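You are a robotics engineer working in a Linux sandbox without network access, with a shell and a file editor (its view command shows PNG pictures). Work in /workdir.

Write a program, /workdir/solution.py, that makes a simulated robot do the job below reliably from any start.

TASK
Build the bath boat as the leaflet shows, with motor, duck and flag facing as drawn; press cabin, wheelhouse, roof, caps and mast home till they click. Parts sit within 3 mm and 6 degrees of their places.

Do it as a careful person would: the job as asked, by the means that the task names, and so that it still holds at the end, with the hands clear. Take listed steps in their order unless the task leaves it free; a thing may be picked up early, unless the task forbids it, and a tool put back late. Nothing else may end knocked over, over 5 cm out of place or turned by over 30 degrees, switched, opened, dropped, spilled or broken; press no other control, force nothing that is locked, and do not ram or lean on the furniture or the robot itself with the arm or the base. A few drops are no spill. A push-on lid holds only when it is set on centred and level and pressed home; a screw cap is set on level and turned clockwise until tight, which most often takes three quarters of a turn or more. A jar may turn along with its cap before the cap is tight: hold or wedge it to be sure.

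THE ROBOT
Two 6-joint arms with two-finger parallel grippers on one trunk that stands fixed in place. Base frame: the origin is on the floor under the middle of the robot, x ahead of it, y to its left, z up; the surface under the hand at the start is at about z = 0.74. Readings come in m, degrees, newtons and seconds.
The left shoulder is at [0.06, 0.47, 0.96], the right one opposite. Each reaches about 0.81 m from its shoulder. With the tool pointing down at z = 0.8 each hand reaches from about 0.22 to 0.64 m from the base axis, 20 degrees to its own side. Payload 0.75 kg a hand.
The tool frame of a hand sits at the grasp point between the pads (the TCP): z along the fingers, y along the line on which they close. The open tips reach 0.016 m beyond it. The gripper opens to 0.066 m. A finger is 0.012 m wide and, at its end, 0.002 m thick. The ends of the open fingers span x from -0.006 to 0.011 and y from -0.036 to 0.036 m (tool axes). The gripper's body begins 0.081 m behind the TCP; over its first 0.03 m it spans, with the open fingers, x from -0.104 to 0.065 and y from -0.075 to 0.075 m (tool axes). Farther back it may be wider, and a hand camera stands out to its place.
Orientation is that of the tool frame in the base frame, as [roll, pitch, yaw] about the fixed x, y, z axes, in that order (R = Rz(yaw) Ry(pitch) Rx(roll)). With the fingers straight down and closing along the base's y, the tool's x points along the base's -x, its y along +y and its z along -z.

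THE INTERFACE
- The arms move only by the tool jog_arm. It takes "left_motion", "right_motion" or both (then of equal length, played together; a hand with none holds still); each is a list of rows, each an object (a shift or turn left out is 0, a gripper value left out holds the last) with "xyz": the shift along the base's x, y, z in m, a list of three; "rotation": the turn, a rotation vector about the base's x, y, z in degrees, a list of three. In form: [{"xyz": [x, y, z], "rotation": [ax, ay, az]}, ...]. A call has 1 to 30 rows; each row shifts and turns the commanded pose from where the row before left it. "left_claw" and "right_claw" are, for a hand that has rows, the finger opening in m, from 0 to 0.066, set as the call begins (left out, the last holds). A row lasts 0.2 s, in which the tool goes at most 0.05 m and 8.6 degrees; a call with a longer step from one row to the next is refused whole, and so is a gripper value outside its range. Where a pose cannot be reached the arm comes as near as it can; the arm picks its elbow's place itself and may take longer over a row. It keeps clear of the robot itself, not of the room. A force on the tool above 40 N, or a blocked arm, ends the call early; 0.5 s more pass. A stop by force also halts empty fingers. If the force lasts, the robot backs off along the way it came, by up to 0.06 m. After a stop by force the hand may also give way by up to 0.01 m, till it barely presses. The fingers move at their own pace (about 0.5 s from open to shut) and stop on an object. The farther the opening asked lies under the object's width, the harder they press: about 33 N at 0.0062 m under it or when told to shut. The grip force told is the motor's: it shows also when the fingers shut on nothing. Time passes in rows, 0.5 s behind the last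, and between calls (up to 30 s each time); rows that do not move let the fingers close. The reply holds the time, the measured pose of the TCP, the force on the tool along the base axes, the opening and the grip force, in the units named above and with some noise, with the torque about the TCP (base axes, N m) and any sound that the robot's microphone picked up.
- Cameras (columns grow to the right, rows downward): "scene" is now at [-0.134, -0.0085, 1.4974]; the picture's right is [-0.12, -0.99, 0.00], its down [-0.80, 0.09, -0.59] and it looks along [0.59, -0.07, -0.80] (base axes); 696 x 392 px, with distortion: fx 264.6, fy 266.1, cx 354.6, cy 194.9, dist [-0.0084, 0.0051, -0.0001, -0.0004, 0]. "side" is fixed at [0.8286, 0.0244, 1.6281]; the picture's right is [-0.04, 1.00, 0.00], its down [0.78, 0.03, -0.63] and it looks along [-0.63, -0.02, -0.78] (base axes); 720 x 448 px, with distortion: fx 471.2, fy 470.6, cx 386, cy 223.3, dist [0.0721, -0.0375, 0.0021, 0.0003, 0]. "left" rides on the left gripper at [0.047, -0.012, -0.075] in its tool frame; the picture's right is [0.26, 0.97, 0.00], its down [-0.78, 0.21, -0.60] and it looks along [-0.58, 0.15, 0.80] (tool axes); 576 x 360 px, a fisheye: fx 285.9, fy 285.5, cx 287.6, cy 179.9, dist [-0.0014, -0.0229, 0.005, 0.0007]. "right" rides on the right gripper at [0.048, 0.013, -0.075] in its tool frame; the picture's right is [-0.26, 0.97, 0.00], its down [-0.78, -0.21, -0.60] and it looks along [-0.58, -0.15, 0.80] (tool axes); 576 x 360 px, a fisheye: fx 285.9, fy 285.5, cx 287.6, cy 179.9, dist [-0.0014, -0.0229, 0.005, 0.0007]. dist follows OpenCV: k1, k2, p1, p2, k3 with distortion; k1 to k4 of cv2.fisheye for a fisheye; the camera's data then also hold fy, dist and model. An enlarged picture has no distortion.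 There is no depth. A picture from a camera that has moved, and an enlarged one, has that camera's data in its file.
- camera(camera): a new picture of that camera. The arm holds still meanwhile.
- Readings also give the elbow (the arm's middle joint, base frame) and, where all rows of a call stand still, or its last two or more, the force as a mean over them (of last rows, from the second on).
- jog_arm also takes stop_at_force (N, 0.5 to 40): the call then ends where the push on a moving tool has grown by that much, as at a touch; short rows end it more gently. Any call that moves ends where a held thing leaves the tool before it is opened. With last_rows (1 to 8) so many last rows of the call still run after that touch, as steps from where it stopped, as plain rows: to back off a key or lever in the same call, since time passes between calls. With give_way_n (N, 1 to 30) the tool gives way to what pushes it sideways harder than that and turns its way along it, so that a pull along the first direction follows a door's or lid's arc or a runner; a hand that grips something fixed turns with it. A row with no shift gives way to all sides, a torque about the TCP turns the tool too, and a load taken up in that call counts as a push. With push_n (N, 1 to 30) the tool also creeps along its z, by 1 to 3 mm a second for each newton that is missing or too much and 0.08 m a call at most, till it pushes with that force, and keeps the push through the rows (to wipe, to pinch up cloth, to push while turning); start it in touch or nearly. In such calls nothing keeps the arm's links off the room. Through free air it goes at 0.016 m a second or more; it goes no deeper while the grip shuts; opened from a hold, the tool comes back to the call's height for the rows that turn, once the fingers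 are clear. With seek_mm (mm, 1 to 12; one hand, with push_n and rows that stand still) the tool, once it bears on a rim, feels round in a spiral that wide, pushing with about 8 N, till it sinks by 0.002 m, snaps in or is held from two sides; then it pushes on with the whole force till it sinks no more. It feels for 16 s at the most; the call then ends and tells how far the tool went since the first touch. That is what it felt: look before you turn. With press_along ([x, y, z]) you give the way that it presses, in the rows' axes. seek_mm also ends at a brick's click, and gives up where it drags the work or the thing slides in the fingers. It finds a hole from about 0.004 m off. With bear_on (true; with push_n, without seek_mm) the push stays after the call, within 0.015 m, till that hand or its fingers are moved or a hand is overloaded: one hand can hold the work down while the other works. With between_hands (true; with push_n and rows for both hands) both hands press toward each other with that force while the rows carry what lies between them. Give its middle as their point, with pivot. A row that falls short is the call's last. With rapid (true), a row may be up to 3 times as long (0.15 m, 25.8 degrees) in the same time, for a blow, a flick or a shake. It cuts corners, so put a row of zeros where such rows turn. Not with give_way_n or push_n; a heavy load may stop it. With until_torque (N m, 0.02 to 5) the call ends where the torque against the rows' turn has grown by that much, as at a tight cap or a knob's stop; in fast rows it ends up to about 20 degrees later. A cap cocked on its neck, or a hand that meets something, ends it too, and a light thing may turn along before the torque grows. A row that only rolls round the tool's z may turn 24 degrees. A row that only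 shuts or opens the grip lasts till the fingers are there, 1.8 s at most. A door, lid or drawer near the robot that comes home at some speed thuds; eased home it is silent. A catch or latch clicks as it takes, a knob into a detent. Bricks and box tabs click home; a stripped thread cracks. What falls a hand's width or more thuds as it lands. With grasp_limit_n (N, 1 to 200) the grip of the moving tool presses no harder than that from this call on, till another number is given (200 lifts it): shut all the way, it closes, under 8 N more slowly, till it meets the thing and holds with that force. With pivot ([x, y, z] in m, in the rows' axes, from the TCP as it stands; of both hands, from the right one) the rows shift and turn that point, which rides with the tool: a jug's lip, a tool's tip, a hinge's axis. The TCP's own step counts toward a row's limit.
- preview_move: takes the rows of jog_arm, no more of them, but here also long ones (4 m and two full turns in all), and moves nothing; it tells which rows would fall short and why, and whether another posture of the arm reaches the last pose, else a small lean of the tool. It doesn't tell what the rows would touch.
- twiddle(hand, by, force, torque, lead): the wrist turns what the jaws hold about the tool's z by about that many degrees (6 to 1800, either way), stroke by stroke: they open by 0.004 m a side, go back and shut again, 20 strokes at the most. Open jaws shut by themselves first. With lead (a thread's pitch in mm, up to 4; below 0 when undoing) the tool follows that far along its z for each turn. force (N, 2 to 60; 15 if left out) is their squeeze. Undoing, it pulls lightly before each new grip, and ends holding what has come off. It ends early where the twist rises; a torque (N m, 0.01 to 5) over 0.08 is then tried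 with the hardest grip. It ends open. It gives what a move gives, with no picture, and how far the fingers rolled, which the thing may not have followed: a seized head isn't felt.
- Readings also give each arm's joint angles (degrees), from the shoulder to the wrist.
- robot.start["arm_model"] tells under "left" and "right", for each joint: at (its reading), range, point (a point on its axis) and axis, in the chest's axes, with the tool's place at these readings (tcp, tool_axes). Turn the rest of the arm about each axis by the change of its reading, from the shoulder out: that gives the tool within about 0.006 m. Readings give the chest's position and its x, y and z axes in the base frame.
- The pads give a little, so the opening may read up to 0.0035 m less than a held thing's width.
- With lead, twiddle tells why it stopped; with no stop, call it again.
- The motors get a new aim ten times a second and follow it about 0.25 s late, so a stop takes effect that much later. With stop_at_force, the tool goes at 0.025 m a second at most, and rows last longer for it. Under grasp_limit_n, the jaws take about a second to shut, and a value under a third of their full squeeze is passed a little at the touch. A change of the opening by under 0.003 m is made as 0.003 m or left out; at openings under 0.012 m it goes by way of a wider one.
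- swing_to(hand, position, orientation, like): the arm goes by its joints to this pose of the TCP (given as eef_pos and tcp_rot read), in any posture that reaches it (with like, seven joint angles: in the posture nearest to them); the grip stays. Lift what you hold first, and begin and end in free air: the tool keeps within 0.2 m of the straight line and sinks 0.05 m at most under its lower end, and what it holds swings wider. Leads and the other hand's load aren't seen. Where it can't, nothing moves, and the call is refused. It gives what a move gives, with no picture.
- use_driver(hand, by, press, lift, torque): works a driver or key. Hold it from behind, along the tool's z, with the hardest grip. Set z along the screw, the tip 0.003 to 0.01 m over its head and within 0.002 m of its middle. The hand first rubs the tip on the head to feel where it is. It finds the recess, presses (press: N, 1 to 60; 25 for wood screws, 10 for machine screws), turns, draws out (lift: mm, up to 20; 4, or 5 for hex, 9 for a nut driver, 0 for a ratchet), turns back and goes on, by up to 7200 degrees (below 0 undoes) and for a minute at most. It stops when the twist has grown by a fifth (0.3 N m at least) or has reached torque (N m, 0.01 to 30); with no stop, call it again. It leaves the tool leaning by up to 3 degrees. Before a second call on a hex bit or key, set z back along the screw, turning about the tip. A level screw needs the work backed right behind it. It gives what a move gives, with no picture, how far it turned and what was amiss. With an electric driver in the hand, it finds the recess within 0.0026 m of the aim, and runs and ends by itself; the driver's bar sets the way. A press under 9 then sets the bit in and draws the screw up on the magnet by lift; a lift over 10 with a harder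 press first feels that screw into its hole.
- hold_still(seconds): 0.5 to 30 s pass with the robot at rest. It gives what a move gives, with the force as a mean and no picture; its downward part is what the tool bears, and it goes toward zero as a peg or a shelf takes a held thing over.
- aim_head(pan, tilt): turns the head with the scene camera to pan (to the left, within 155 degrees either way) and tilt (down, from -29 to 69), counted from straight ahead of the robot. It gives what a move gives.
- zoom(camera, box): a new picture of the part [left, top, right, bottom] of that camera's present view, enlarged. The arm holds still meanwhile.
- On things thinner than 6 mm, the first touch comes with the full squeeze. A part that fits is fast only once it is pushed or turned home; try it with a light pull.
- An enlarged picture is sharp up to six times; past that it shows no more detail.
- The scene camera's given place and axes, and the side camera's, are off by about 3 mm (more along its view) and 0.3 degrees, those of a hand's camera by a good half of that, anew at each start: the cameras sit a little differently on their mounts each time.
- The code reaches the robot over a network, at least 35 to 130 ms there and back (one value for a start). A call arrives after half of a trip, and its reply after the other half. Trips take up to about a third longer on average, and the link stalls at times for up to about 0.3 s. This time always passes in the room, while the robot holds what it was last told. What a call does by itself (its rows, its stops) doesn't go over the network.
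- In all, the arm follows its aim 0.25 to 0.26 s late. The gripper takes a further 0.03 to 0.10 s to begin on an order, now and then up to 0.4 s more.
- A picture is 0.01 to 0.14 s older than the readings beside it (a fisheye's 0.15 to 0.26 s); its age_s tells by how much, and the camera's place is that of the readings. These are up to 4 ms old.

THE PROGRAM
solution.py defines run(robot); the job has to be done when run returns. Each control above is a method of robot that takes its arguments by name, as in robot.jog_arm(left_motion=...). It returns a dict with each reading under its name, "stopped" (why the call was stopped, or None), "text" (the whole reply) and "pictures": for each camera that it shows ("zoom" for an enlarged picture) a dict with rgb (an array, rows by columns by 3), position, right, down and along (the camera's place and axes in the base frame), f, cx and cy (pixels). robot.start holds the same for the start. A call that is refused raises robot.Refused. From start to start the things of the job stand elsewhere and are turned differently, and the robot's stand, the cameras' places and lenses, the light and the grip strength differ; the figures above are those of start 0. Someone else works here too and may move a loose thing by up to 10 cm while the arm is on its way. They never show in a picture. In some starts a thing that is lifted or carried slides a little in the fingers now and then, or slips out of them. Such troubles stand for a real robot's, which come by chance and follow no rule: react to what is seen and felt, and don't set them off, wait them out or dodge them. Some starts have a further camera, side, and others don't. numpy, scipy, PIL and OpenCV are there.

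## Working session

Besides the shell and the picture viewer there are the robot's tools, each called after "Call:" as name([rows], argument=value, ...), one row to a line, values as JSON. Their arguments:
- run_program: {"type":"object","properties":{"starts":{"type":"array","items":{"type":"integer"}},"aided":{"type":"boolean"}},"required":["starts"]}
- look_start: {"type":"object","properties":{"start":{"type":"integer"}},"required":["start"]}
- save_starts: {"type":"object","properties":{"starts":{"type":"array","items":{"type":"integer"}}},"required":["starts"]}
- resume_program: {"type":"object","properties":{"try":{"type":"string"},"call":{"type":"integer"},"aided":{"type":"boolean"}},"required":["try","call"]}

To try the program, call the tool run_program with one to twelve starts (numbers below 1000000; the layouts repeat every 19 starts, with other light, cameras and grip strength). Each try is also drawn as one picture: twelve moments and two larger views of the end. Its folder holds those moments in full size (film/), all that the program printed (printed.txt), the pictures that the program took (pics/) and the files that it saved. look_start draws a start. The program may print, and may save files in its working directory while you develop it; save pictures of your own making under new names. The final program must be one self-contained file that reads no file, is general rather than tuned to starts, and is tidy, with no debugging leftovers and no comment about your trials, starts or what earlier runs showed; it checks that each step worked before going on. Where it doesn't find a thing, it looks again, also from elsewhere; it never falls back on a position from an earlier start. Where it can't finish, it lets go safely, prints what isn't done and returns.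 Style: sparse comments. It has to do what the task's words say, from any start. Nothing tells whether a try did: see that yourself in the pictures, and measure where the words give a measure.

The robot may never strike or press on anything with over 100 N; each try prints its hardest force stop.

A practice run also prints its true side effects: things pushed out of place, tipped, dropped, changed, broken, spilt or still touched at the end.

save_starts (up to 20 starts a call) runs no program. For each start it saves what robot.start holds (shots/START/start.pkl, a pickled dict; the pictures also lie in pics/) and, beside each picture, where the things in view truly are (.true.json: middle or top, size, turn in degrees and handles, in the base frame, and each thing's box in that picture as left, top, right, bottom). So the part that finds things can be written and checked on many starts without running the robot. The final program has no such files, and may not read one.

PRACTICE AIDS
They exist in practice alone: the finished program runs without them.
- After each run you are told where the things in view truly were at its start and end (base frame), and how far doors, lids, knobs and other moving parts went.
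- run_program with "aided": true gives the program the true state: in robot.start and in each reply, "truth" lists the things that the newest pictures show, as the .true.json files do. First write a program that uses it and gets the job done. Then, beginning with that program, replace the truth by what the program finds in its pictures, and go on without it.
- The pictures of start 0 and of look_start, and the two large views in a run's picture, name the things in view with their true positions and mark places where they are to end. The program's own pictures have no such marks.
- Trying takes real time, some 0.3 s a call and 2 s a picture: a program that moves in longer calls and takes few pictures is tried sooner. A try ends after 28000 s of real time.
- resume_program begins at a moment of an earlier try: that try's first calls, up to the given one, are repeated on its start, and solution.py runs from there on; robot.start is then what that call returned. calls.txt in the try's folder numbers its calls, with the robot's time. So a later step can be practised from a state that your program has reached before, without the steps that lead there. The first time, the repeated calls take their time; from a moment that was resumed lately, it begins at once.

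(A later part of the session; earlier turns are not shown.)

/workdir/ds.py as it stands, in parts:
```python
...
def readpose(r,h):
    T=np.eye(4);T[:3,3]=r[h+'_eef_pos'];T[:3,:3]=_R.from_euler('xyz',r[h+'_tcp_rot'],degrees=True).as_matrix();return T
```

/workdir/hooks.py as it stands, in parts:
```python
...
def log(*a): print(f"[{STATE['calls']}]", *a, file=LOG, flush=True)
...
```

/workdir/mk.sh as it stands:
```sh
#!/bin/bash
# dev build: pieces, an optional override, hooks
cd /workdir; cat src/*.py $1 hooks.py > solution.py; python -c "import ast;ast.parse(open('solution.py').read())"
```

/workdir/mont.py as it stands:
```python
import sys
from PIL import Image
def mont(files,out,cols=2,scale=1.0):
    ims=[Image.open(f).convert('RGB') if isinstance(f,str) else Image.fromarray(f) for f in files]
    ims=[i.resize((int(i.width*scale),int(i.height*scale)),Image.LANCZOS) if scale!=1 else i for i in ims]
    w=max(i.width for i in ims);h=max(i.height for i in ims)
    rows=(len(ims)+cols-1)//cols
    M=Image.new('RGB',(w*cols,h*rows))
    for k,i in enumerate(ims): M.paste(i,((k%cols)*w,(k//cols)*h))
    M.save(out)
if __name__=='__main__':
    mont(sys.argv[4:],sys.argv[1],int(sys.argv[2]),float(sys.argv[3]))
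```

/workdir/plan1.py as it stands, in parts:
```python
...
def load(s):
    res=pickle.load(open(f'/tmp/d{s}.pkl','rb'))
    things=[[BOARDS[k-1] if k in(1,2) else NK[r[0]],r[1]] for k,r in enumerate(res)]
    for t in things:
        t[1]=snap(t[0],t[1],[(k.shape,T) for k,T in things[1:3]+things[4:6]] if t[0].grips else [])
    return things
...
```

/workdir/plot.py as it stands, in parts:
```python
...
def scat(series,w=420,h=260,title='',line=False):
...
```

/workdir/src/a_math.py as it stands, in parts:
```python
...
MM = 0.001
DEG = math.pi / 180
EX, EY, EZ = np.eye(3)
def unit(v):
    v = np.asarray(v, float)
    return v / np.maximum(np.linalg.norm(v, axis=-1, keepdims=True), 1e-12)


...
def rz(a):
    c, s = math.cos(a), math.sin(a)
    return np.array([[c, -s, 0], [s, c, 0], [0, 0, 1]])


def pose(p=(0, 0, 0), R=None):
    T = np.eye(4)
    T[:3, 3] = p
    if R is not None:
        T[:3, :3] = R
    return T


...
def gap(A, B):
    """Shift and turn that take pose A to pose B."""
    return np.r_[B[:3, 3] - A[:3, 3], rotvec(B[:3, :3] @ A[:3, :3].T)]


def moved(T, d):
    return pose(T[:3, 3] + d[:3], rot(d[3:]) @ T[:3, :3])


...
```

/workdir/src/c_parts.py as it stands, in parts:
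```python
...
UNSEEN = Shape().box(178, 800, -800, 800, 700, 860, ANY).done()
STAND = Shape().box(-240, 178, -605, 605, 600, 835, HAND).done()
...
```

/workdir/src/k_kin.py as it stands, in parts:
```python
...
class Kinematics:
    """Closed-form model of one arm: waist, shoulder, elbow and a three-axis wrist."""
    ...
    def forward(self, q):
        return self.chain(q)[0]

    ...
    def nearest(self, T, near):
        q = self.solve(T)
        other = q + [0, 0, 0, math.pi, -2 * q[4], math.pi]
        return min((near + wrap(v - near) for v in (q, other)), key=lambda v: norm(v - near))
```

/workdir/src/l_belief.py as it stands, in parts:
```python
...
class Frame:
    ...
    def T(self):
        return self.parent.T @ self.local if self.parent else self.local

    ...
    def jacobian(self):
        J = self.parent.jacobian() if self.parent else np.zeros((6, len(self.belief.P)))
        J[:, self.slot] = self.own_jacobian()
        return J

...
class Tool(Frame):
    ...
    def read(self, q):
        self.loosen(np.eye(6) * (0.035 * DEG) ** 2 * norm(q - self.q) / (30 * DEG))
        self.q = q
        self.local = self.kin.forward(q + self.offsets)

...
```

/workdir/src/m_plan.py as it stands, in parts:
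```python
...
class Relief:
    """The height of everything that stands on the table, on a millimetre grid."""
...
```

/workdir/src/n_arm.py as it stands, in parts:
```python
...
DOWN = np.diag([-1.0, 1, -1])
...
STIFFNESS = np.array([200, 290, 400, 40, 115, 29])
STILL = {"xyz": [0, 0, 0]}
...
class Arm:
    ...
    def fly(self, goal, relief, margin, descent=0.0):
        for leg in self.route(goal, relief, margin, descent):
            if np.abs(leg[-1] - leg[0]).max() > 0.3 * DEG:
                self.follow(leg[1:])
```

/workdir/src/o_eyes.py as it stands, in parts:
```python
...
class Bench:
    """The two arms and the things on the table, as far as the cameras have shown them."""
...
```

```bash
cd /workdir; cat > lg.sh <<'EOF'
#!/bin/bash
# lg.sh run from to : log lines between two calls
awk -v a=$2 -v b=$3 '{n=substr($1,2)+0; if(n>=a&&n<=b)print}' /workdir/runs/$1/log.txt | sed -e 's/, / /g' -e 's/-0\.0\b/0/g' -e 's/\b0\.0\b/0/g' -e 's/  */ /g'
EOF
chmod +x lg.sh; ./lg.sh 010_start0 58 140 | cut -c1-150
```

```text
[58] fit fingers ok e0.89 p1.8 n300 m1 [0 0 0] [0.1 -0.1 0]
[58] fit hull ok e0.64 p1.8 n237 m2 [-0.9 0.7 0.9] [-0.1 -0.2 0.1]
[58] fit roof ok e0.58 p2.5 n300 m0 [-0.1 0 0.2] [0 0 0]
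[58] fit funnel ok e0.71 p2.0 n243 m1 [2.1 -1.0 -1.8] [0 0 0]
[58] fit board ok e0.63 p0.9 n300 m2 [-0.6 0.3 -0.2] [0 -0.1 -0.2]
[58] offsets [-0.19 -0.3 -0.09 0.25 1.45 -1.26] cam [-0.6 -1.7 -1.9] [-0.2 0 0.1] cpu 0.2
[58] PICK hull
[59] r go p[0.4279 -0.0185 0.8811] off [-4.8 -2.2 -13.8] [-0.1 0.7 0.6] F [-12.11 -15.78 -1.87] w65.9 q [53 47 51 -7 74 49]
[60] r go p[0.4334 -0.0153 0.8147] off [0.7 1.1 0.7] [0.3 -0.2 0] F [2.9 3.57 3.81] w65.9 q [53 52 54 -8 65 51]
[60] LOOK 11 r ['hull']
[61] fit hull ok e0.63 p2.2 n300 m0 [-0.2 -0.1 0.2] [0 0 0]
[61] = hull at [0.4299 -0.0142 0.763] yaw 96.3 tilt 0 sd [0.3 0.3 0.4] [0.1 0.1 0.2] true [0.431 -0.016 0.763] 97.0 0
[62] r go p[0.4329 -0.0163 0.8091] off [0.5 0.8 0] [-0.2 0 -0.1] F [2.82 3.68 4.1] w65.9 q ++++-+
[62] miss [-0.5 -0.7 0] [0 -0.1 0] 
[63] r grip 31.4 -> 31.1 F [2.09 2.41 3.57] 0.1
[64] r go p[0.4313 -0.0179 0.7945] off [-1.0 -0.9 -1.6] [0 0.2 0.1] F [0.04 0.72 3.36] w31.1 q +++--+
[64] miss [1.1 0.9 1.5] [0 -0.2 -0.1] 
[64] LOOK 12 r ['hull']
[65] fit hull ok e0.58 p2.0 n300 m1 [-0.2 0 -0.2] [0 -0.2 0]
[65] = hull at [0.4299 -0.0143 0.763] yaw 96.3 tilt 0 sd [0.2 0.2 0.3] [0.1 0.1 0.1] true [0.431 -0.016 0.763] 97.0 0
[66] r go p[0.4311 -0.0187 0.7868] off [-1.3 -1.6 -3.2] [-0.6 0.4 0.2] F [-10.86 -14.64 2.75] w31.1 q +++--+
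[66] miss [1.3 1.7 3.2] [0.5 -0.6 -0.1] 
[67] r go p[0.4351 -0.0151 0.791] off [2.7 1.9 2.0] [0.3 -0.6 0] F [-10.02 -13.53 1.85] w31.1 q ++---+
[67] miss [-2.9 -2.0 -0.9] [-0.2 0.2 -0.1] 
[68] r go p[0.4342 -0.0164 0.792] off [1.8 0.5 2.2] [0.3 -0.2 -0.3] F [-4.94 -6.37 1.44] w31.1 q ++--++
[68] miss [-1.9 -0.6 -2.0] [0.2 -0.1 0.4] 
[69] r go p[0.4324 -0.0173 0.7814] off [0.1 -0.3 2.4] [0 0 -0.2] F [2.49 3.57 3.77] w31.1 q +++--+
[69] miss [-0.1 0.3 -2.4] [-0.1 0 0.2] 
[70] r go p[0.4318 -0.0177 0.7727] off [-0.5 -0.6 -1.3] [-0.1 0 0.2] F [0.21 -0.68 4.74] w31.1 q +++---
[70] miss [0.5 0.7 1.3] [0 -0.1 -0.2] 
[71] r go p[0.4323 -0.0172 0.7728] off [0 -0.1 -1.2] [-0.2 0 0.2] F [-10.38 -13.93 2.64] w31.1 q ++--++
[71] miss [0 0.2 1.2] [0.1 -0.1 -0.2] 
[72] r grip 0 -> 19.1 F [-9.7 -13.79 2.41] 33.2
[73] r go p[0.43 -0.0181 0.7746] off [-2.2 -0.9 -3.2] [-0.1 0.5 0] F [-7.08 -9.95 0.35] w19.1 q ++-++-
[73] miss [2.1 0.9 4.3] [0.5 -0.9 0.2] 
[74] r go p[0.432 -0.0184 0.788] off [-0.1 -1.2 -1.1] [0 0.2 -0.2] F [-7.14 -10.86 0.2] w19.1 q ++--+-
[74] miss [0.1 1.1 4.9] [1.7 -1.0 0.5] 
[74] PUT hull
[75] r go p[0.4338 -0.016 0.8198] off [1.7 2.4 6.9] [0.3 -0.5 -0.2] F [-0.61 -1.69 -7.57] w19.1 q [54 54 50 -9 70 51]
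[76] r go p[0.2861 -0.0079 0.8202] off [3.0 4.7 7.3] [-1.2 0.4 0.7] F [8.52 14.29 -5.04] w19.1 q [61 45 67 8 73 -122]
[77] r go p[0.2829 -0.0123 0.8016] off [-0.1 0.3 0.7] [-0.3 0.1 0.1] F [8.66 15.66 -5.35] w19.1 q [61 45 71 9 68 -122]
[77] LOOK 13 r ['hull']
[78] fit hull ok e0.63 p2.2 n283 m0 [0.1 -0.2 0.1] [0 0 0]
[78] = hull at [0.2857 -0.0152 0.7922] yaw -89.9 tilt 0.7 sd [0.3 0.2 0.3] [0.2 0.2 0.2] true [0.287 -0.017 0.792] -90.0 1
[78] in hand [-0.5 1.3 -1.8] [-0.4 -0.8 0.1]
[79] r go p[0.2829 -0.0121 0.7877] off [0.7 0.1 1.8] [0.2 0 -0.3] F [8.09 14.0 -5.46] w19.1 q +-++--
[79] miss [-0.6 0 -2.4] [-1.1 0.7 0.4] 
[80] r go p[0.2809 -0.0138 0.7847] off [-1.2 -1.4 -1.1] [0 0 0] F [8.48 14.82 -5.98] w19.1 q +-++--
[80] miss [1.3 1.6 -2.4] [-1.2 0.8 0.1] 
[81] r go p[0.2816 -0.0135 0.7841] off [-0.3 -0.8 -0.4] [-0.1 -0.2 0.3] F [6.57 11.36 -6.16] w19.1 q +-+---
[81] miss [0.3 1.2 -1.9] [-1.4 1.3 -0.1] 
[81] LOOK 14 r ['hull']
[82] fit hull ok e0.59 p2.2 n282 m0 [0 0 0] [0 0 0]
[82] = hull at [0.285 -0.0161 0.7746] yaw -89.8 tilt 2.2 sd [0.3 0.2 0.3] [0.2 0.2 0.2] true [0.286 -0.018 0.774] -90.0 2
[82] in hand [-0.5 1.2 -1.7] [-0.3 -0.8 0.1]
[83] r go p[0.2817 -0.0133 0.7727] off [-0.9 -1.8 -1.5] [-0.1 0.2 0] F [-6.87 -11.93 2.85] w19.1 q -+-+++
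[83] miss [1.0 1.8 1.5] [0.1 -0.2 0] 
[84] r go p[0.2828 -0.0114 0.7727] off [0.2 0.2 -1.4] [-0.4 0.4 0] F [-8.11 -13.68 2.59] w19.1 q -+-+++
[84] miss [0 0 1.5] [0.2 -0.4 0] 
[84] bear down from 0.5
[85] r go p[0.2831 -0.011 0.7726] off [0.3 0.4 1.5] [0.1 -0.2 0] F [-1.89 -6.03 6.74] w19.1 push 0 q -+-++-
[85] miss [-0.3 -0.4 -1.6] [0.2 -0.3 0] h 0.4
[85] bear down end 0.4 clicked False
[86] r grip 31.4 -> 31.1 F [1.25 2.78 0.22] 0
[87] r go p[0.2828 -0.0116 0.7772] off [-0.2 -0.7 -1.5] [0 0 0.1] F [-7.23 -12.69 2.2] w31.1 q -+--++
[87] miss [0.2 0.6 3.3] [0.8 -0.4 -0.2] 
[88] r go p[0.2849 -0.0075 0.8091] off [2.0 3.6 6.8] [0.9 -0.5 0] F [5.62 9.95 -5.04] w31.1 q ----++
[88] miss [-2.1 -3.8 -6.7] [-0.6 0.3 -0.1] 
[89] r grip 66.0 -> 65.9 F [7.74 13.22 -4.09] 0.1
[89] PUT done clicked False
[89] LOOK 15 r ['hull']
[90] fit hull ok e0.60 p2.2 n300 m0 [0 0 0] [0 0 0]
[90] = hull at [0.2859 -0.0139 0.7629] yaw -89.9 tilt 0 sd [0.3 0.3 0.4] [0.1 0.2 0.2] true [0.287 -0.016 0.763] -90.0 0
[90] PLAN motor left final True cost 0.8 lean 0->0 w24 goal [0.286 0.017 0.754] t 0
[90] PICK motor
[91] r go p[0.2851 -0.0068 0.9056] off [-0.7 -0.4 -4.7] [-0.6 0.4 0] F [-0.6 -1.94 -6.21] w65.9 q [61 38 63 8 82 -120]
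[92] r go p[0.2498 -0.4588 1.0867] off [-0.2 1.1 7.0] [1.2 -3.7 0.6] F [7.74 0.98 4.74] w65.9 q [1 -34 116 1 93 1]
[93] l go p[0.3001 0.2054 0.9222] off [-4.8 0.6 0.2] [0 0 0.1] F [-5.81 7.46 -0.8] w65.9 q [-48 7 109 3 66 -23]
[94] l go p[0.3029 0.2057 0.8219] off [-2.1 0.9 -0.2] [0.1 0.2 -0.3] F [1.2 -1.9 4.29] w65.9 q [-48 18 115 2 49 -22]
[94] LOOK 16 l ['motor']
[95] fit wheelhouse ok e0.50 p0.6 n300 m0 [0.5 -0.1 0.2] [0 0 0.3]
[95] fit ballast ok e0.60 p1.2 n227 m6 [-2.0 0.7 2.2] [0.1 1.1 0]
[95] fit motor ok e0.48 p1.7 n300 m2 [0.3 -0.2 0.2] [0 0.5 -0.1]
[95] = motor at [0.3018 0.2063 0.7642] yaw -25.9 tilt 0.3 sd [0.3 0.3 0.5] [0.3 0.2 0.3] true [0.302 0.204 0.764] -26.0 0
[96] l go p[0.3061 0.2063 0.8157] off [0.7 1.6 -1.4] [-0.3 0 0.4] F [1.23 -2.08 3.47] w65.9 q +++---
[96] miss [-0.8 -1.6 1.4] [0.4 0.2 -0.4] 
[97] l grip 34.0 -> 34.0 F [-1.93 1.78 2.16] 0
[98] l go p[0.3045 0.2062 0.8026] off [-0.7 1.6 -1.4] [0.4 0.2 -0.1] F [-0.43 2.2 3.53] w34.0 q -+++--
[98] miss [0.8 -1.7 1.4] [-0.2 0 0.1] 
[98] LOOK 17 l ['motor']
[99] fit wheelhouse ok e0.49 p0.6 n300 m2 [0.5 -0.5 -0.1] [0 0 0.1]
[99] fit ballast ok e0.59 p1.1 n270 m2 [-1.3 0.3 1.4] [0 0.5 0]
[99] fit motor ok e0.41 p1.4 n300 m2 [0.3 -0.3 -0.1] [0.2 0.5 0]
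[99] = motor at [0.3019 0.2062 0.7642] yaw -25.9 tilt 0.4 sd [0.3 0.2 0.4] [0.2 0.2 0.3] true [0.302 0.204 0.764] -26.0 0
[100] l go p[0.3036 0.2047 0.7977] off [-1.9 0.1 -0.3] [0.1 0.2 -0.6] F [-2.53 2.91 3.74] w34.0 q -++--+
[100] miss [1.9 -0.2 0.4] [-0.1 -0.2 0.7] 
[101] l go p[0.3044 0.2052 0.7976] off [-1.0 0.6 -0.1] [0.2 0.2 0] F [-3.85 3.16 3.17] w34.0 q +++---
[101] miss [1.1 -0.6 0.5] [-0.1 -0.1 -0.1] 
[102] l go p[0.3071 0.2042 0.7966] off [1.7 -0.4 -1.0] [-0.3 -0.2 0.2] F [-1.19 0.47 2.69] w34.0 q ++++--
[102] miss [-1.7 0.4 1.4] [0.3 0.4 -0.2] 
[103] l go p[0.3071 0.2041 0.7887] off [1.6 -0.5 1.6] [-0.3 -0.4 0] F [-1.21 0.9 3.39] w34.0 q +++--+
[103] miss [-1.7 0.5 -1.6] [0.4 0.2 -0.1] 
[104] l go p[0.3054 0.2045 0.7823] off [-0.2 -0.2 0.3] [0.1 0.1 0] F [-1.33 0.99 3.69] w34.0 q +++--+
[104] miss [0.2 0.1 -0.3] [0.1 -0.5 -0.4] 
[105] l grip 0 -> 22.9 F [-4.45 4.25 3.5] 32.8
[106] l go p[0.3048 0.2052 0.7867] off [0.1 0 -1.4] [0 0.1 -0.1] F [4.87 -4.25 -6.69] w22.9 q +-+-++
[106] miss [-0.1 0 1.4] [0.1 0 0.1] 
[107] l go p[0.3036 0.2064 0.803] off [-1.1 1.3 0.8] [0.3 0.3 0] F [2.04 -3.0 -6.2] w22.9 q +-+++-
[107] miss [1.2 -1.3 -0.9] [0.1 -0.1 -0.1] 
[107] PUT motor
[108] l go p[0.3062 0.2049 0.846] off [2.6 -1.6 1.9] [-0.3 -0.6 0.3] F [-1.23 0.65 -6.99] w22.9 q [-48 15 114 2 53 -22]
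[109] l go p[0.2815 0.0145 0.837] off [-4.3 0.7 -7.0] [1.0 1.0 0] F [-5.61 11.82 0.41] w22.9 q [-64 41 71 2 72 25]
[110] l go p[0.2872 0.0114 0.8361] off [1.3 -2.5 4.0] [-0.8 -0.1 -0.1] F [7.13 -15.5 -3.19] w22.9 q [-64 41 71 2 70 26]
[110] LOOK 18 l ['motor' 'hull' 'hull']
[111] fit hull ok e0.64 p2.3 n300 m0 [0 -0.3 -0.5] [0.1 0.1 0]
[111] fit roof ok e0.58 p2.0 n220 m1 [0.7 -1.1 -1.0] [-0.5 0.1 0.1]
[111] fit motor ok e0.40 p1.8 n300 m1 [-0.1 0.6 -0.4] [-0.4 -0.3 -0.3]
[111] = hull at [0.2856 -0.015 0.7628] yaw -90.0 tilt 0.1 sd [0.3 0.4 0.4] [0.1 0.2 0.2] true [0.287 -0.016 0.763] -90.0 0
[111] = motor at [0.287 0.0134 0.8187] yaw -90.4 tilt 1.1 sd [0.2 0.3 0.5] [0.4 0.5 0.5] true [0.288 0.012 0.818] -90.0 1
[111] in hand [-0.7 0 0.7] [-0.2 -0.9 0.3]
[112] l go p[0.2871 0.0127 0.8262] off [2.0 -0.8 5.4] [-0.5 -0.2 0.3] F [5.67 -11.94 -1.68] w22.9 q +-+---
[112] miss [-1.9 0.7 -6.6] [2.4 1.0 -0.3] 
[113] l go p[0.2854 0.0144 0.8103] off [-0.7 2.3 -6.1] [0.5 0 -0.3] F [-6.66 13.99 0.84] w22.9 q ++--++
[113] miss [0.6 -2.6 6.2] [-0.3 -0.4 0.1] 
[114] l go p[0.286 0.0109 0.8154] off [-0.1 -0.9 -0.2] [0.1 0.2 -0.1] F [-6.99 14.06 1.26] w22.9 q ++--++
[114] miss [0.2 0.9 1.0] [-0.3 -0.7 0.2] 
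[114] LOOK 19 l ['motor' 'hull' 'hull']
[115] fit hull ok e0.62 p2.3 n300 m1 [0.1 -0.2 0.2] [0 0.1 -0.1]
[115] fit roof ok e0.56 p2.1 n289 m0 [0.1 -0.4 0] [-0.2 0 0]
[115] fit motor ok e0.41 p1.5 n300 m0 [-0.2 0.2 0.3] [-0.1 0.4 -0.2]
[115] = hull at [0.2856 -0.0151 0.7628] yaw -90.0 tilt 0.1 sd [0.2 0.3 0.3] [0.1 0.2 0.1] true [0.287 -0.016 0.763] -90.0 0
[115] = motor at [0.2853 0.0132 0.797] yaw -90.4 tilt 1.2 sd [0.2 0.3 0.5] [0.4 0.6 0.5] true [0.286 0.011 0.796] -90.0 1
[115] in hand [-0.6 -0.2 0.5] [0.1 -1.1 0.6]
[116] l go p[0.2863 0.0119 0.8104] off [-0.2 0.8 -0.9] [-0.1 0.2 0.2] F [-6.81 14.11 1.12] w22.9 q ++-++-
[116] miss [0.2 -0.7 0.8] [-0.9 -1.1 -0.3] 
[117] l go p[0.2871 0.0084 0.8099] off [0.9 -2.6 1.6] [-0.3 -0.3 -0.1] F [-2.86 7.69 2.25] w22.9 q -+-+--
[117] miss [-1.1 2.9 -1.6] [-0.7 -0.2 0.1] 
[118] l go p[0.2858 0.0125 0.8077] off [-0.3 1.7 -0.4] [0.6 0 0] F [-4.97 11.09 0.86] w22.9 q -+-++-
[118] miss [0.4 -2.0 0.5] [-2.0 -0.6 0] 
[118] LOOK 20 l ['motor' 'hull' 'hull']
[119] fit hull ok e0.62 p2.2 n300 m1 [-0.2 0.2 -0.2] [0 0 0]
[119] fit roof ok e0.55 p2.2 n300 m0 [0 -0.4 -0.3] [-0.2 -0.1 0]
[119] fit motor ok e0.36 p1.4 n300 m0 [0 0.1 0.2] [0.1 0 0.1]
[119] = hull at [0.2856 -0.015 0.7628] yaw -90.0 tilt 0.1 sd [0.2 0.2 0.3] [0.1 0.2 0.1] true [0.287 -0.016 0.763] -90.0 0
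[119] = motor at [0.2851 0.0154 0.7896] yaw -90.0 tilt 2.4 sd [0.3 0.3 0.5] [0.4 0.6 0.5] true [0.286 0.013 0.789] -89.0 2
[119] in hand [-0.5 -0.3 0.5] [0.1 -1.0 0.5]
[120] l go p[0.2861 0.0094 0.8058] off [-0.3 -1.2 -0.5] [-0.4 -0.1 0] F [-7.04 13.6 2.22] w22.9 q ++---+
[120] miss [0.2 1.5 0.4] [-1.5 -0.8 -0.1] 
[121] l go p[0.2861 0.0106 0.8055] off [-0.3 -0.1 -0.3] [0 0.2 -0.1] F [-5.42 10.43 1.02] w22.9 q ++--++
[121] miss [0.4 0.1 0.6] [-1.8 -1.1 0] 
[122] l go p[0.2867 0.0113 0.8055] off [0.4 0.6 0] [0.2 0 0.2] F [-4.27 7.57 1.17] w22.9 q ++-++-
[122] miss [-0.3 -0.7 0.6] [-2.0 -1.0 -0.3] 
[123] l go p[0.2876 0.0106 0.8054] off [1.1 0 3.1] [-0.3 0 0.2] F [0.2 0.11 8.91] w22.9 push 0 q ++---+
[123] miss [-1.1 0.2 -3.2] [-1.6 -1.1 -0.3] 
[123] bear down from 17.2
[124] l go p[0.2879 0.0096 0.8054] off [1.3 -1.1 4.9] [-0.4 -0.4 0.1] F [-2.07 5.26 8.21] w22.9 push 0 q ++---+
[124] miss [-1.5 1.4 -5.0] [-1.3 -1.0 -0.3] h 17.2
[125] l go p[0.2883 0.0088 0.8055] off [1.6 -2.0 4.9] [-0.7 -0.3 0.2] F [1.52 -3.39 12.02] w22.9 push 4 q ++--++
[125] miss [-1.8 2.4 -5.0] [-1.0 -1.1 -0.4] h 17.3
[126] l go p[0.288 0.0085 0.8054] off [1.6 -2.1 4.8] [-0.7 -0.6 -0.2] F [0.48 0.65 13.17] w22.9 push 8 q -+-++-
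[126] miss [-2.0 2.5 -4.9] [-1.3 -0.4 0.2] h 17.2
[127] l go p[0.2881 0.008 0.8053] off [0.1 -0.5 -0.1] [-0.1 -0.1 -0.2] F [1.14 -1.34 7.25] w22.9 push 0 q [-64 46 68 3 70 25]
[127] bear down end 17.1 clicked False
[128] l go p[0.2867 0.0095 0.8055] off [-1.4 1.5 -4.7] [0 -0.1 0] F [-4.33 10.11 -0.03] w22.9 q -+-++-
[128] miss [1.4 -1.5 5.8] [-0.5 -0.1 -0.1] 
[129] l go p[0.2884 0.0072 0.8273] off [0.3 -0.8 3.5] [0.1 0.1 -0.2] F [-0.1 1.66 -6.39] w22.9 q ---++-
[129] miss [-0.3 0.8 -3.5] [-0.2 0.2 0.1] 
[130] l go p[0.2884 0.0067 0.8363] off [0.3 -1.3 0] [0 0 -0.1] F [0.64 -0.53 -6.07] w22.9 q ---++-
[130] miss [-0.3 1.3 -0.1] [-0.1 0.2 0.2] 
[130] TROUBLE the motor does not go in
[130] PLAN motor left final True cost 1.8 lean 2->1 w24 goal [0.286 0.016 0.754] hold t 218.9
[130] PUT motor
[131] l go p[0.2879 0.0078 0.8443] off [-0.5 1.1 0] [0.1 0 0] F [-0.71 0.85 -5.94] w22.9 q [-65 43 66 3 75 25]
[132] l go p[0.2847 0.0139 0.8422] off [-1.3 2.2 -2.1] [0.3 0.3 0.1] F [7.24 -15.63 -2.63] w22.9 q [-64 41 70 3 72 25]
[133] l go p[0.2851 0.0137 0.8296] off [-0.9 1.9 -2.7] [0.4 0.3 0.1] F [-0.75 2.45 3.11] w22.9 q [-64 42 70 3 71 25]
[133] LOOK 21 l ['motor' 'hull' 'hull']
[134] fit hull ok e0.62 p2.3 n300 m0 [0 0 0] [0 0 0]
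[134] fit roof ok e0.58 p2.1 n242 m0 [-0.1 -0.5 -0.3] [-0.1 0 0]
[134] fit motor ok e0.40 p1.5 n300 m0 [-0.1 0.1 0.3] [-0.2 -0.4 0.4]
[134] = hull at [0.2855 -0.015 0.7628] yaw -90.0 tilt 0.1 sd [0.3 0.3 0.3] [0.1 0.1 0.2] true [0.287 -0.016 0.763] -90.0 0
[134] = motor at [0.2844 0.0161 0.8114] yaw -89.6 tilt 0.5 sd [0.2 0.3 0.5] [0.4 0.5 0.5] true [0.286 0.014 0.811] -89.0 1
[134] in hand [-0.5 -0.2 0.3] [-0.3 -1.1 0.1]
[135] l go p[0.2858 0.0111 0.8208] off [0 -0.4 1.6] [-0.1 -0.3 -0.4] F [-0.81 2.51 3.3] w22.9 q -+++-+
[135] miss [-0.2 0.5 -1.6] [-0.1 0.8 0.6] 
[136] l go p[0.2856 0.0116 0.8163] off [-0.4 -0.1 0.1] [-0.1 0.1 0.1] F [-0.29 0.53 2.65] w22.9 q +++--+
[136] miss [0.5 0.2 -0.1] [0.1 -0.1 -0.1] 
[137] l go p[0.2867 0.0124 0.8154] off [0.7 0.6 -0.9] [0 0 0.1] F [-2.94 6.11 1.66] w22.9 q ++++-+
[137] miss [-0.6 -0.7 0.8] [0 0 -0.1] 
[137] LOOK 22 l ['motor' 'hull' 'hull']
[138] fit hull ok e0.60 p2.3 n300 m1 [0.4 -0.1 0.1] [0 0 0]
[138] fit roof ok e0.57 p2.1 n283 m0 [0.2 -0.3 0] [-0.1 0 0]
[138] fit motor ok e0.39 p1.5 n300 m0 [0 0 0.1] [-0.1 0.5 -0.2]
[138] = hull at [0.2856 -0.015 0.7628] yaw -90.1 tilt 0.1 sd [0.2 0.3 0.3] [0.1 0.1 0.2] true [0.287 -0.016 0.763] -90.0 0
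[138] = motor at [0.2859 0.0147 0.797] yaw -90.2 tilt 0.6 sd [0.3 0.3 0.5] [0.4 0.6 0.5] true [0.287 0.012 0.796] -90.0 0
[138] in hand [-0.5 -0.4 0.3] [0.2 -1.2 0.3]
[139] l go p[0.2866 0.0129 0.8109] off [0.4 1.3 -0.1] [0.3 0.2 0.3] F [-2.53 5.32 2.38] w22.9 q ++++--
[139] miss [-0.3 -1.5 0.1] [-0.3 -0.5 -0.3] 
[140] l go p[0.2872 0.0115 0.8072] off [0.9 -0.4 -1.1] [-0.3 -0.3 0.1] F [2.03 -4.27 2.57] w22.9 q +++--+
[140] miss [-1.1 0.5 0.9] [0.6 -0.2 -0.3] 
```

```bash
cd /workdir; cat plot.py; cat > t.py <<'EOF'
from dev import *
from ds import readpose
L=pickle.load(open('runs/006_start1/log.pkl','rb'));st=pickle.load(open('shots/1/start.pkl','rb'))
h='left';K=Kinematics(st['arm_model'][h],st['chest position'])
n=0
for e in L:
    if e[0]=='jog' and e[1]==h:
        r=e[5];q=np.radians(np.delete(r[h+'_joint angles'],2))*K.signs;q=K.nearest(readpose(r,h),q);o=K.nearest(e[2],q)
        tau=-K.jacobian(q).T@np.r_[r.get(h+'_mean force',r[h+'_contact_force']),r[h+'_wrist_torque']]
        n+=1
        if 4<n<40: print(len(e[3]),'lag',(o-q)/DEG,'tau',tau,'rest',(o-q-tau/STIFFNESS)/DEG)
EOF
python t.py
```

```text
import numpy as np,cv2
def scat(series,w=420,h=260,title='',line=False):
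    im=np.full((h,w,3),255,np.uint8)
    X=np.concatenate([s[0] for s in series]);Y=np.concatenate([s[1] for s in series])
    x0,x1,y0,y1=X.min(),X.max(),Y.min(),Y.max()
    fx=lambda x:int(35+(x-x0)/(x1-x0+1e-12)*(w-45));fy=lambda y:int(h-20-(y-y0)/(y1-y0+1e-12)*(h-35))
    if y0<0<y1: cv2.line(im,(0,fy(0)),(w,fy(0)),(200,200,200))
    cols=[(220,0,0),(0,0,220),(0,150,0),(200,120,0),(150,0,150),(0,150,150)]
    for k,(x,y) in enumerate(series):
        for i,(a,b) in enumerate(zip(x,y)):
            cv2.circle(im,(fx(a),fy(b)),2,cols[k%6],-1)
            if line and i: cv2.line(im,(fx(x[i-1]),fy(y[i-1])),(fx(a),fy(b)),cols[k%6])
    for t,p in((f'{y1:.2f}',(0,20)),(f'{y0:.2f}',(0,h-20)),(f'{x0:.2f}',(30,h-4)),(f'{x1:.2f}',(w-50,h-4)),(title,(w//2-40,12))):
        cv2.putText(im,t,p,0,0.4,(0,0,0))
    return im
1 lag [-0.35  0.92 -0.35  1.   -0.19 -0.4 ] tau [-0.41  2.52  2.38 -0.09  0.58 -0.  ] rest [-0.23  0.42 -0.69  1.13 -0.48 -0.39]
1 lag [-0.3   0.85 -0.44  0.91 -0.14 -0.32] tau [-0.37  1.86  1.33 -0.06  0.02  0.01] rest [-0.19  0.48 -0.63  0.99 -0.14 -0.33]
1 lag [-0.3   0.77 -0.32  0.92 -0.29 -0.33] tau [ 0.07  1.85  1.24  0.06 -0.08  0.03] rest [-0.32  0.41 -0.49  0.83 -0.25 -0.38]
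1 lag [-0.29  0.81 -0.36  0.92 -0.28 -0.32] tau [-0.08  1.87  1.    0.05 -0.23  0.01] rest [-0.27  0.44 -0.5   0.85 -0.17 -0.35]
1 lag [-0.3   0.78 -0.3   0.91 -0.21 -0.33] tau [-0.17  2.2   2.27  0.02  0.65  0.  ] rest [-0.25  0.34 -0.63  0.88 -0.53 -0.34]
1 lag [-0.31  0.72 -0.21  0.92 -0.35 -0.34] tau [0.33 1.54 1.77 0.19 0.53 0.03] rest [-0.4   0.42 -0.46  0.64 -0.61 -0.39]
1 lag [-0.31  0.8  -0.31  0.92 -0.31 -0.34] tau [0.16 1.66 1.49 0.13 0.24 0.05] rest [-0.36  0.47 -0.53  0.74 -0.43 -0.43]
1 lag [-0.32  0.84 -0.4   0.92 -0.28 -0.35] tau [0.23 2.1  1.72 0.16 0.24 0.03] rest [-0.38  0.43 -0.64  0.69 -0.4  -0.41]
1 lag [-0.3   0.85 -0.46  0.92 -0.23 -0.33] tau [-0.41  2.22  2.12 -0.08  0.51  0.01] rest [-0.18  0.42 -0.76  1.03 -0.48 -0.36]
1 lag [-0.3   0.85 -0.46  0.91 -0.12 -0.33] tau [-0.17  1.91  2.04 -0.01  0.57  0.01] rest [-0.25  0.47 -0.75  0.92 -0.4  -0.34]
1 lag [-0.29  0.8  -0.38  0.92 -0.25 -0.33] tau [-0.02  1.9   1.64  0.06  0.26  0.03] rest [-0.29  0.43 -0.62  0.83 -0.38 -0.4 ]
1 lag [-0.29  0.86 -0.49  0.92 -0.21 -0.32] tau [0.18 1.98 1.79 0.11 0.36 0.  ] rest [-0.34  0.47 -0.74  0.76 -0.38 -0.33]
1 lag [-0.29  0.81 -0.39  0.93 -0.35 -0.33] tau [0.17 1.92 1.53 0.13 0.16 0.  ] rest [-0.34  0.43 -0.61  0.74 -0.43 -0.34]
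1 lag [-0.31  0.86 -0.49  0.92 -0.21 -0.35] tau [ 0.38  2.49  2.34  0.19  0.56 -0.01] rest [-0.42  0.37 -0.82  0.65 -0.49 -0.34]
1 lag [-0.31  0.82 -0.41  0.93 -0.34 -0.35] tau [-0.01  2.27  1.82  0.05  0.22  0.01] rest [-0.31  0.37 -0.67  0.85 -0.45 -0.36]
1 lag [-0.29  0.87 -0.54  0.92 -0.16 -0.33] tau [-0.36  2.32  2.26 -0.11  0.56  0.02] rest [-0.19  0.41 -0.87  1.07 -0.44 -0.36]
1 lag [-0.29  0.9  -0.59  0.92 -0.14 -0.33] tau [-0.45  1.83  1.86 -0.1   0.45  0.03] rest [-0.16  0.54 -0.86  1.06 -0.36 -0.38]
1 lag [-0.27  0.84 -0.5   0.92 -0.18 -0.31] tau [-0.23  1.83  2.24 -0.01  0.78  0.01] rest [-0.21  0.48 -0.82  0.93 -0.56 -0.32]
1 lag [-0.27  0.88 -0.54  0.92 -0.17 -0.31] tau [-0.19  1.82  1.65 -0.07  0.32 -0.02] rest [-0.21  0.52 -0.77  1.02 -0.33 -0.28]
1 lag [-0.28  0.87 -0.52  0.92 -0.18 -0.32] tau [-0.    1.98  2.07  0.03  0.57 -0.  ] rest [-0.27  0.48 -0.82  0.87 -0.46 -0.31]
1 lag [-0.29  0.86 -0.49  0.92 -0.2  -0.33] tau [-0.22  1.71  1.66 -0.03  0.36 -0.  ] rest [-0.22  0.53 -0.73  0.97 -0.38 -0.32]
1 lag [-0.28  0.89 -0.55  0.92 -0.18 -0.32] tau [-0.    1.95  1.87  0.03  0.39 -0.01] rest [-0.28  0.51 -0.81  0.88 -0.37 -0.3 ]
1 lag [-0.29  0.83 -0.47  0.92 -0.19 -0.33] tau [-0.2   2.32  2.03 -0.01  0.37 -0.  ] rest [-0.23  0.37 -0.76  0.94 -0.37 -0.32]
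1 lag [-0.29  0.87 -0.55  0.92 -0.15 -0.34] tau [ 0.25  1.12  0.34  0.1  -0.41 -0.01] rest [-0.36  0.65 -0.6   0.78  0.05 -0.32]
1 lag [-0.29  0.83 -0.46  0.92 -0.2  -0.33] tau [-0.41  1.93  2.04 -0.12  0.57  0.02] rest [-0.17  0.45 -0.75  1.09 -0.49 -0.36]
1 lag [-0.31  0.87 -0.49  0.92 -0.22 -0.36] tau [-0.02  1.33  1.16  0.08  0.12  0.06] rest [-0.3   0.61 -0.65  0.8  -0.27 -0.46]
1 lag [-0.32  0.86 -0.47  0.92 -0.22 -0.37] tau [0.05 1.3  1.69 0.07 0.59 0.01] rest [-0.33  0.6  -0.71  0.82 -0.52 -0.4 ]
1 lag [-0.29  0.87 -0.49  0.92 -0.21 -0.33] tau [-0.09  1.49  1.64 -0.01  0.44 -0.01] rest [-0.26  0.58 -0.73  0.94 -0.43 -0.3 ]
1 lag [-0.3   0.86 -0.48  0.92 -0.22 -0.34] tau [0.06 2.03 1.8  0.05 0.34 0.  ] rest [-0.31  0.46 -0.73  0.85 -0.39 -0.35]
1 lag [-0.29  0.9  -0.52  0.92 -0.21 -0.34] tau [ 0.2   1.69  1.35  0.12  0.11 -0.  ] rest [-0.35  0.57 -0.71  0.75 -0.27 -0.33]
1 lag [-0.29  0.88 -0.56  0.92 -0.15 -0.34] tau [0.01 1.57 1.41 0.07 0.23 0.02] rest [-0.29  0.57 -0.76  0.82 -0.27 -0.39]
1 lag [-0.28  0.8  -0.47  0.93 -0.27 -0.33] tau [ 0.03  1.56  1.3   0.03  0.17 -0.01] rest [-0.29  0.49 -0.65  0.89 -0.35 -0.32]
1 lag [-0.29  0.8  -0.53  0.93 -0.21 -0.34] tau [-0.04  1.37  1.06 -0.    0.06  0.  ] rest [-0.28  0.53 -0.68  0.93 -0.24 -0.35]
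1 lag [-0.31  0.86 -0.62  0.93 -0.17 -0.36] tau [-0.13  1.36  0.92 -0.03 -0.05  0.04] rest [-0.27  0.59 -0.76  0.97 -0.14 -0.44]
1 lag [-0.31  0.87 -0.68  0.93 -0.12 -0.36] tau [-0.03  1.18  0.81 -0.01 -0.04  0.  ] rest [-0.3   0.63 -0.79  0.94 -0.1  -0.37]
```

```bash
cd /workdir; cat > exp/ik.py <<'EOF'
def run(robot):
    b = Bench(robot); out = []
    rel = Relief([(STAND, np.eye(4)), (UNSEEN, np.eye(4))])
    L, R = b.arms
    L.fly(pose([0.29, 0.02, 0.9], rz(1.5) @ DOWN), rel, 0)
    R.fly(pose([0.36, -0.25, 0.9], rz(.5) @ DOWN), rel, 0)
    def both(steps, rows=1, still=3, tag=''):
        k = {}
        for a, d in zip(b.arms, steps):
            a.command = moved(a.command, d)
            k[a.name + '_motion'] = [{'xyz': (d[:3] / rows).tolist(), 'rotation': np.degrees(d[3:] / rows).tolist()}] * rows + [STILL] * still
        r = robot.jog_arm(**k)
        for a in b.arms:
            a.read(r); out.append((tag, a.name, a.command, a.tool.q, a.force, np.array(r[a.name + '_wrist_torque'])))
    def radial(a): return unit((a.reading[:3, 3] - a.kin.shoulder) * [1, 1, 0])
    def centre():
        for _ in range(2):
            steps = []
            for a in b.arms:
                tau = -a.kin.jacobian(a.tool.q).T @ np.r_[a.force, out[-2 + (a is R)][5]]
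                o = a.kin.nearest(a.command, a.tool.q) - tau / STIFFNESS
                steps.append(gap(a.command, a.kin.forward(o)))
            both(steps, 2, 3, 'centre')
    both([np.zeros(6)] * 2, tag='zero'); centre()
    for tag, step, n, rows in (('rad', .25, 8, 1), ('rad4', .8, 3, 4), ('ver', .3, 5, 1), ('tan', .15, 4, 1), ('pitch', .05, 5, 1)):
        for s in [1] * n + [-1] * 2 * n + [1] * n:
            both([s * step * (np.r_[radial(a), 0, 0, 0] * MM if tag[:3] == 'rad' else np.r_[EZ, 0, 0, 0] * MM if tag == 'ver' else np.r_[np.cross(EZ, radial(a)), 0, 0, 0] * MM if tag == 'tan' else np.r_[0, 0, 0, np.cross(EZ, radial(a))] * DEG) for a in b.arms], rows, 3, tag)
    for a in b.arms: a.order = a.kin.nearest(a.command, a.tool.q)
    for s in [1] * 14 + [-1] * 18:
        both([np.r_[radial(a), 0, 0, 0] * MM * s for a in b.arms], 2, 2, 'slide')
    pickle.dump(out, open('out.pkl', 'wb'))
EOF
./mk.sh exp/ik.py
```

```text
(no output)
```

Call:
run_program(starts=[0])

```text
start 0: the program ran to its end; ended at 204 s after 139 calls; force stops 0; side effects: none; picture: runs/011_start0/film.png
truly, at the start (base frame, m): toy boat hull middle [0.431, -0.016, 0.763], turned 97.0 degrees; ballast weight middle [0.375, 0.171, 0.763], turned -109.0 degrees; clockwork motor middle [0.302, 0.204, 0.764], turned -26.0 degrees; paddle wheel middle [0.444, 0.457, 0.772], turned 146.0 degrees; upper deck middle [0.228, 0.321, 0.759], turned -91.0 degrees; duck captain middle [0.43, 0.297, 0.761], turned 144.0 degrees; boat funnel middle [0.369, -0.294, 0.766], turned -28.0 degrees; boat funnel middle [0.406, -0.494, 0.751], turned 168.0 degrees; toy life ring middle [0.248, -0.459, 0.753], turned 162.0 degrees; boat cabin middle [0.311, 0.308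, 0.776], turned -81.0 degrees; wheelhouse middle [0.428, 0.199, 0.765], turned -44.0 degrees; wheelhouse roof middle [0.273, -0.228, 0.755], turned 166.0 degrees; funnel cap middle [0.417, -0.202, 0.751], turned -83.0 degrees; funnel cap middle [0.464, -0.303, 0.754], turned 78.0 degrees; flag mast middle [0.361, -0.385, 0.754], turned 106.0 degrees; boat parts board middle [0.322, 0.273, 0.747], turned -91.0 degrees
truly, at the end (base frame, m): toy boat hull middle [0.431, -0.016, 0.763], turned 97.0 degrees; ballast weight middle [0.375, 0.171, 0.763], turned -109.0 degrees; clockwork motor middle [0.302, 0.204, 0.764], turned -26.0 degrees; paddle wheel middle [0.444, 0.457, 0.772], turned 146.0 degrees; upper deck middle [0.228, 0.321, 0.759], turned -91.0 degrees; duck captain middle [0.43, 0.297, 0.761], turned 144.0 degrees; boat funnel middle [0.369, -0.294, 0.766], turned -28.0 degrees; boat funnel middle [0.406, -0.494, 0.751], turned 168.0 degrees; toy life ring middle [0.248, -0.459, 0.753], turned 162.0 degrees; boat cabin middle [0.311, 0.308, 0.776], turned -81.0 degrees; wheelhouse middle [0.428, 0.199, 0.765], turned -44.0 degrees; wheelhouse roof middle [0.273, -0.228, 0.755], turned 166.0 degrees; funnel cap middle [0.417, -0.202, 0.751], turned -83.0 degrees; funnel cap middle [0.464, -0.303, 0.754], turned 78.0 degrees; flag mast middle [0.361, -0.385, 0.754], turned 106.0 degrees; boat trim board middle [0.33, -0.335, 0.752], turned -90.0 degrees
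done 0 calls 139 looks 0 real 158s cpu 1s
```

```bash
cd /workdir; export OMP_NUM_THREADS=1 OPENBLAS_NUM_THREADS=1; cat > t.py <<'EOF'
from dev import *
from plot import scat
out=pickle.load(open('runs/011_start0/out.pkl','rb'));st=pickle.load(open('shots/0/start.pkl','rb'))
ims=[]
for h in('left','right'):
    K=Kinematics(st['arm_model'][h],st['chest position'])
    E=[e for e in out if e[1]==h]
    rad=unit((K.forward(E[0][3])[:3,3]-K.shoulder)*[1,1,0]);B=np.array([rad,np.cross(EZ,rad),EZ])
    c=np.array([B@(e[2][:3,3]-E[2][2][:3,3]) for e in E])/MM;p=np.array([B@(K.forward(e[3])[:3,3]-K.forward(E[2][3])[:3,3]) for e in E])/MM
    F=np.array([B@e[4] for e in E]);q=np.array([e[3] for e in E]);o=np.array([K.nearest(e[2],e[3]) for e in E]);n=np.arange(len(E))
    ims+=[scat([(n,c[:,k]) for k in range(3)],620,300,h+' cmd',1),scat([(n,F[:,k]) for k in range(3)],620,300,'F',1),scat([(n,(q-q[2])[:,k]/DEG) for k in range(6)],620,300,'q',1)]
mont(ims,'/tmp/a.png',3)
EOF
python t.py
```

```text
(no output)
```

View /tmp/a.png

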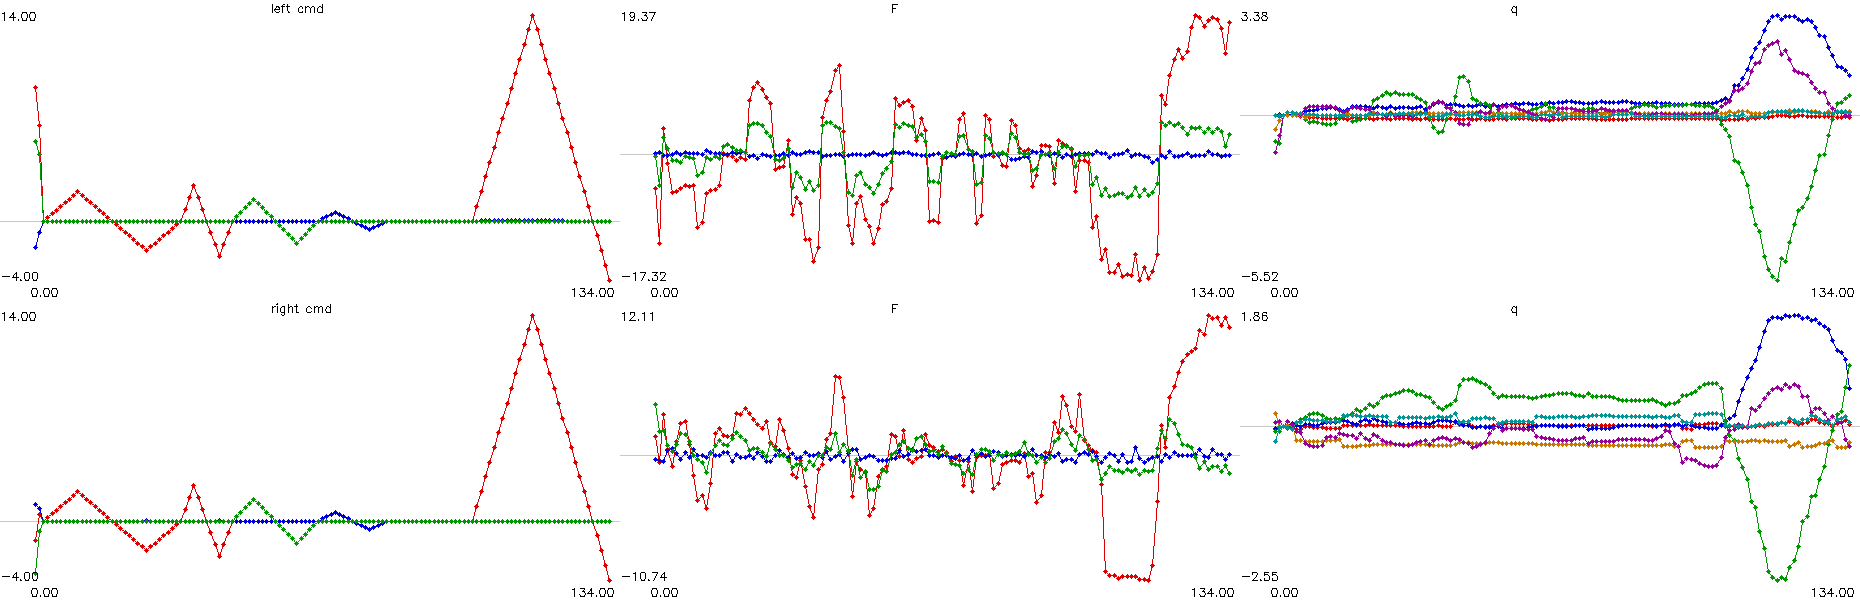

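```bash
cd /workdir; export OMP_NUM_THREADS=1 OPENBLAS_NUM_THREADS=1; cat > t.py <<'EOF'
from dev import *
from plot import scat
out=pickle.load(open('runs/011_start0/out.pkl','rb'));st=pickle.load(open('shots/0/start.pkl','rb'))
ims=[]
for h in('left','right'):
    K=Kinematics(st['arm_model'][h],st['chest position'])
    E=[e for e in out if e[1]==h]
    q=np.array([e[3] for e in E]);o=np.array([K.nearest(e[2],e[3]) for e in E]);n=np.arange(len(E))
    tau=np.array([-K.jacobian(e[3]).T@np.r_[e[4],e[5]] for e in E])
    for j in(1,2,4):
        m=n<108
        ims.append(scat([(n[m],(o-o[2])[m,j]/DEG),(n[m],(q-q[2])[m,j]/DEG),(n[m],tau[m,j]/10)],620,330,f'{h} j{j} order,q,tau/10',1))
    for j in(1,2,4):
        m=n>100
        ims.append(scat([(n[m],(o-q)[m,j]/DEG),(n[m],tau[m,j]/5),(n[m][1:],np.diff(q[m,j])/DEG)],620,330,f'{h} j{j} lag,tau/5,dq',1))
mont(ims,'/tmp/a.png',3)
EOF
python t.py
```

```text
(no output)
```

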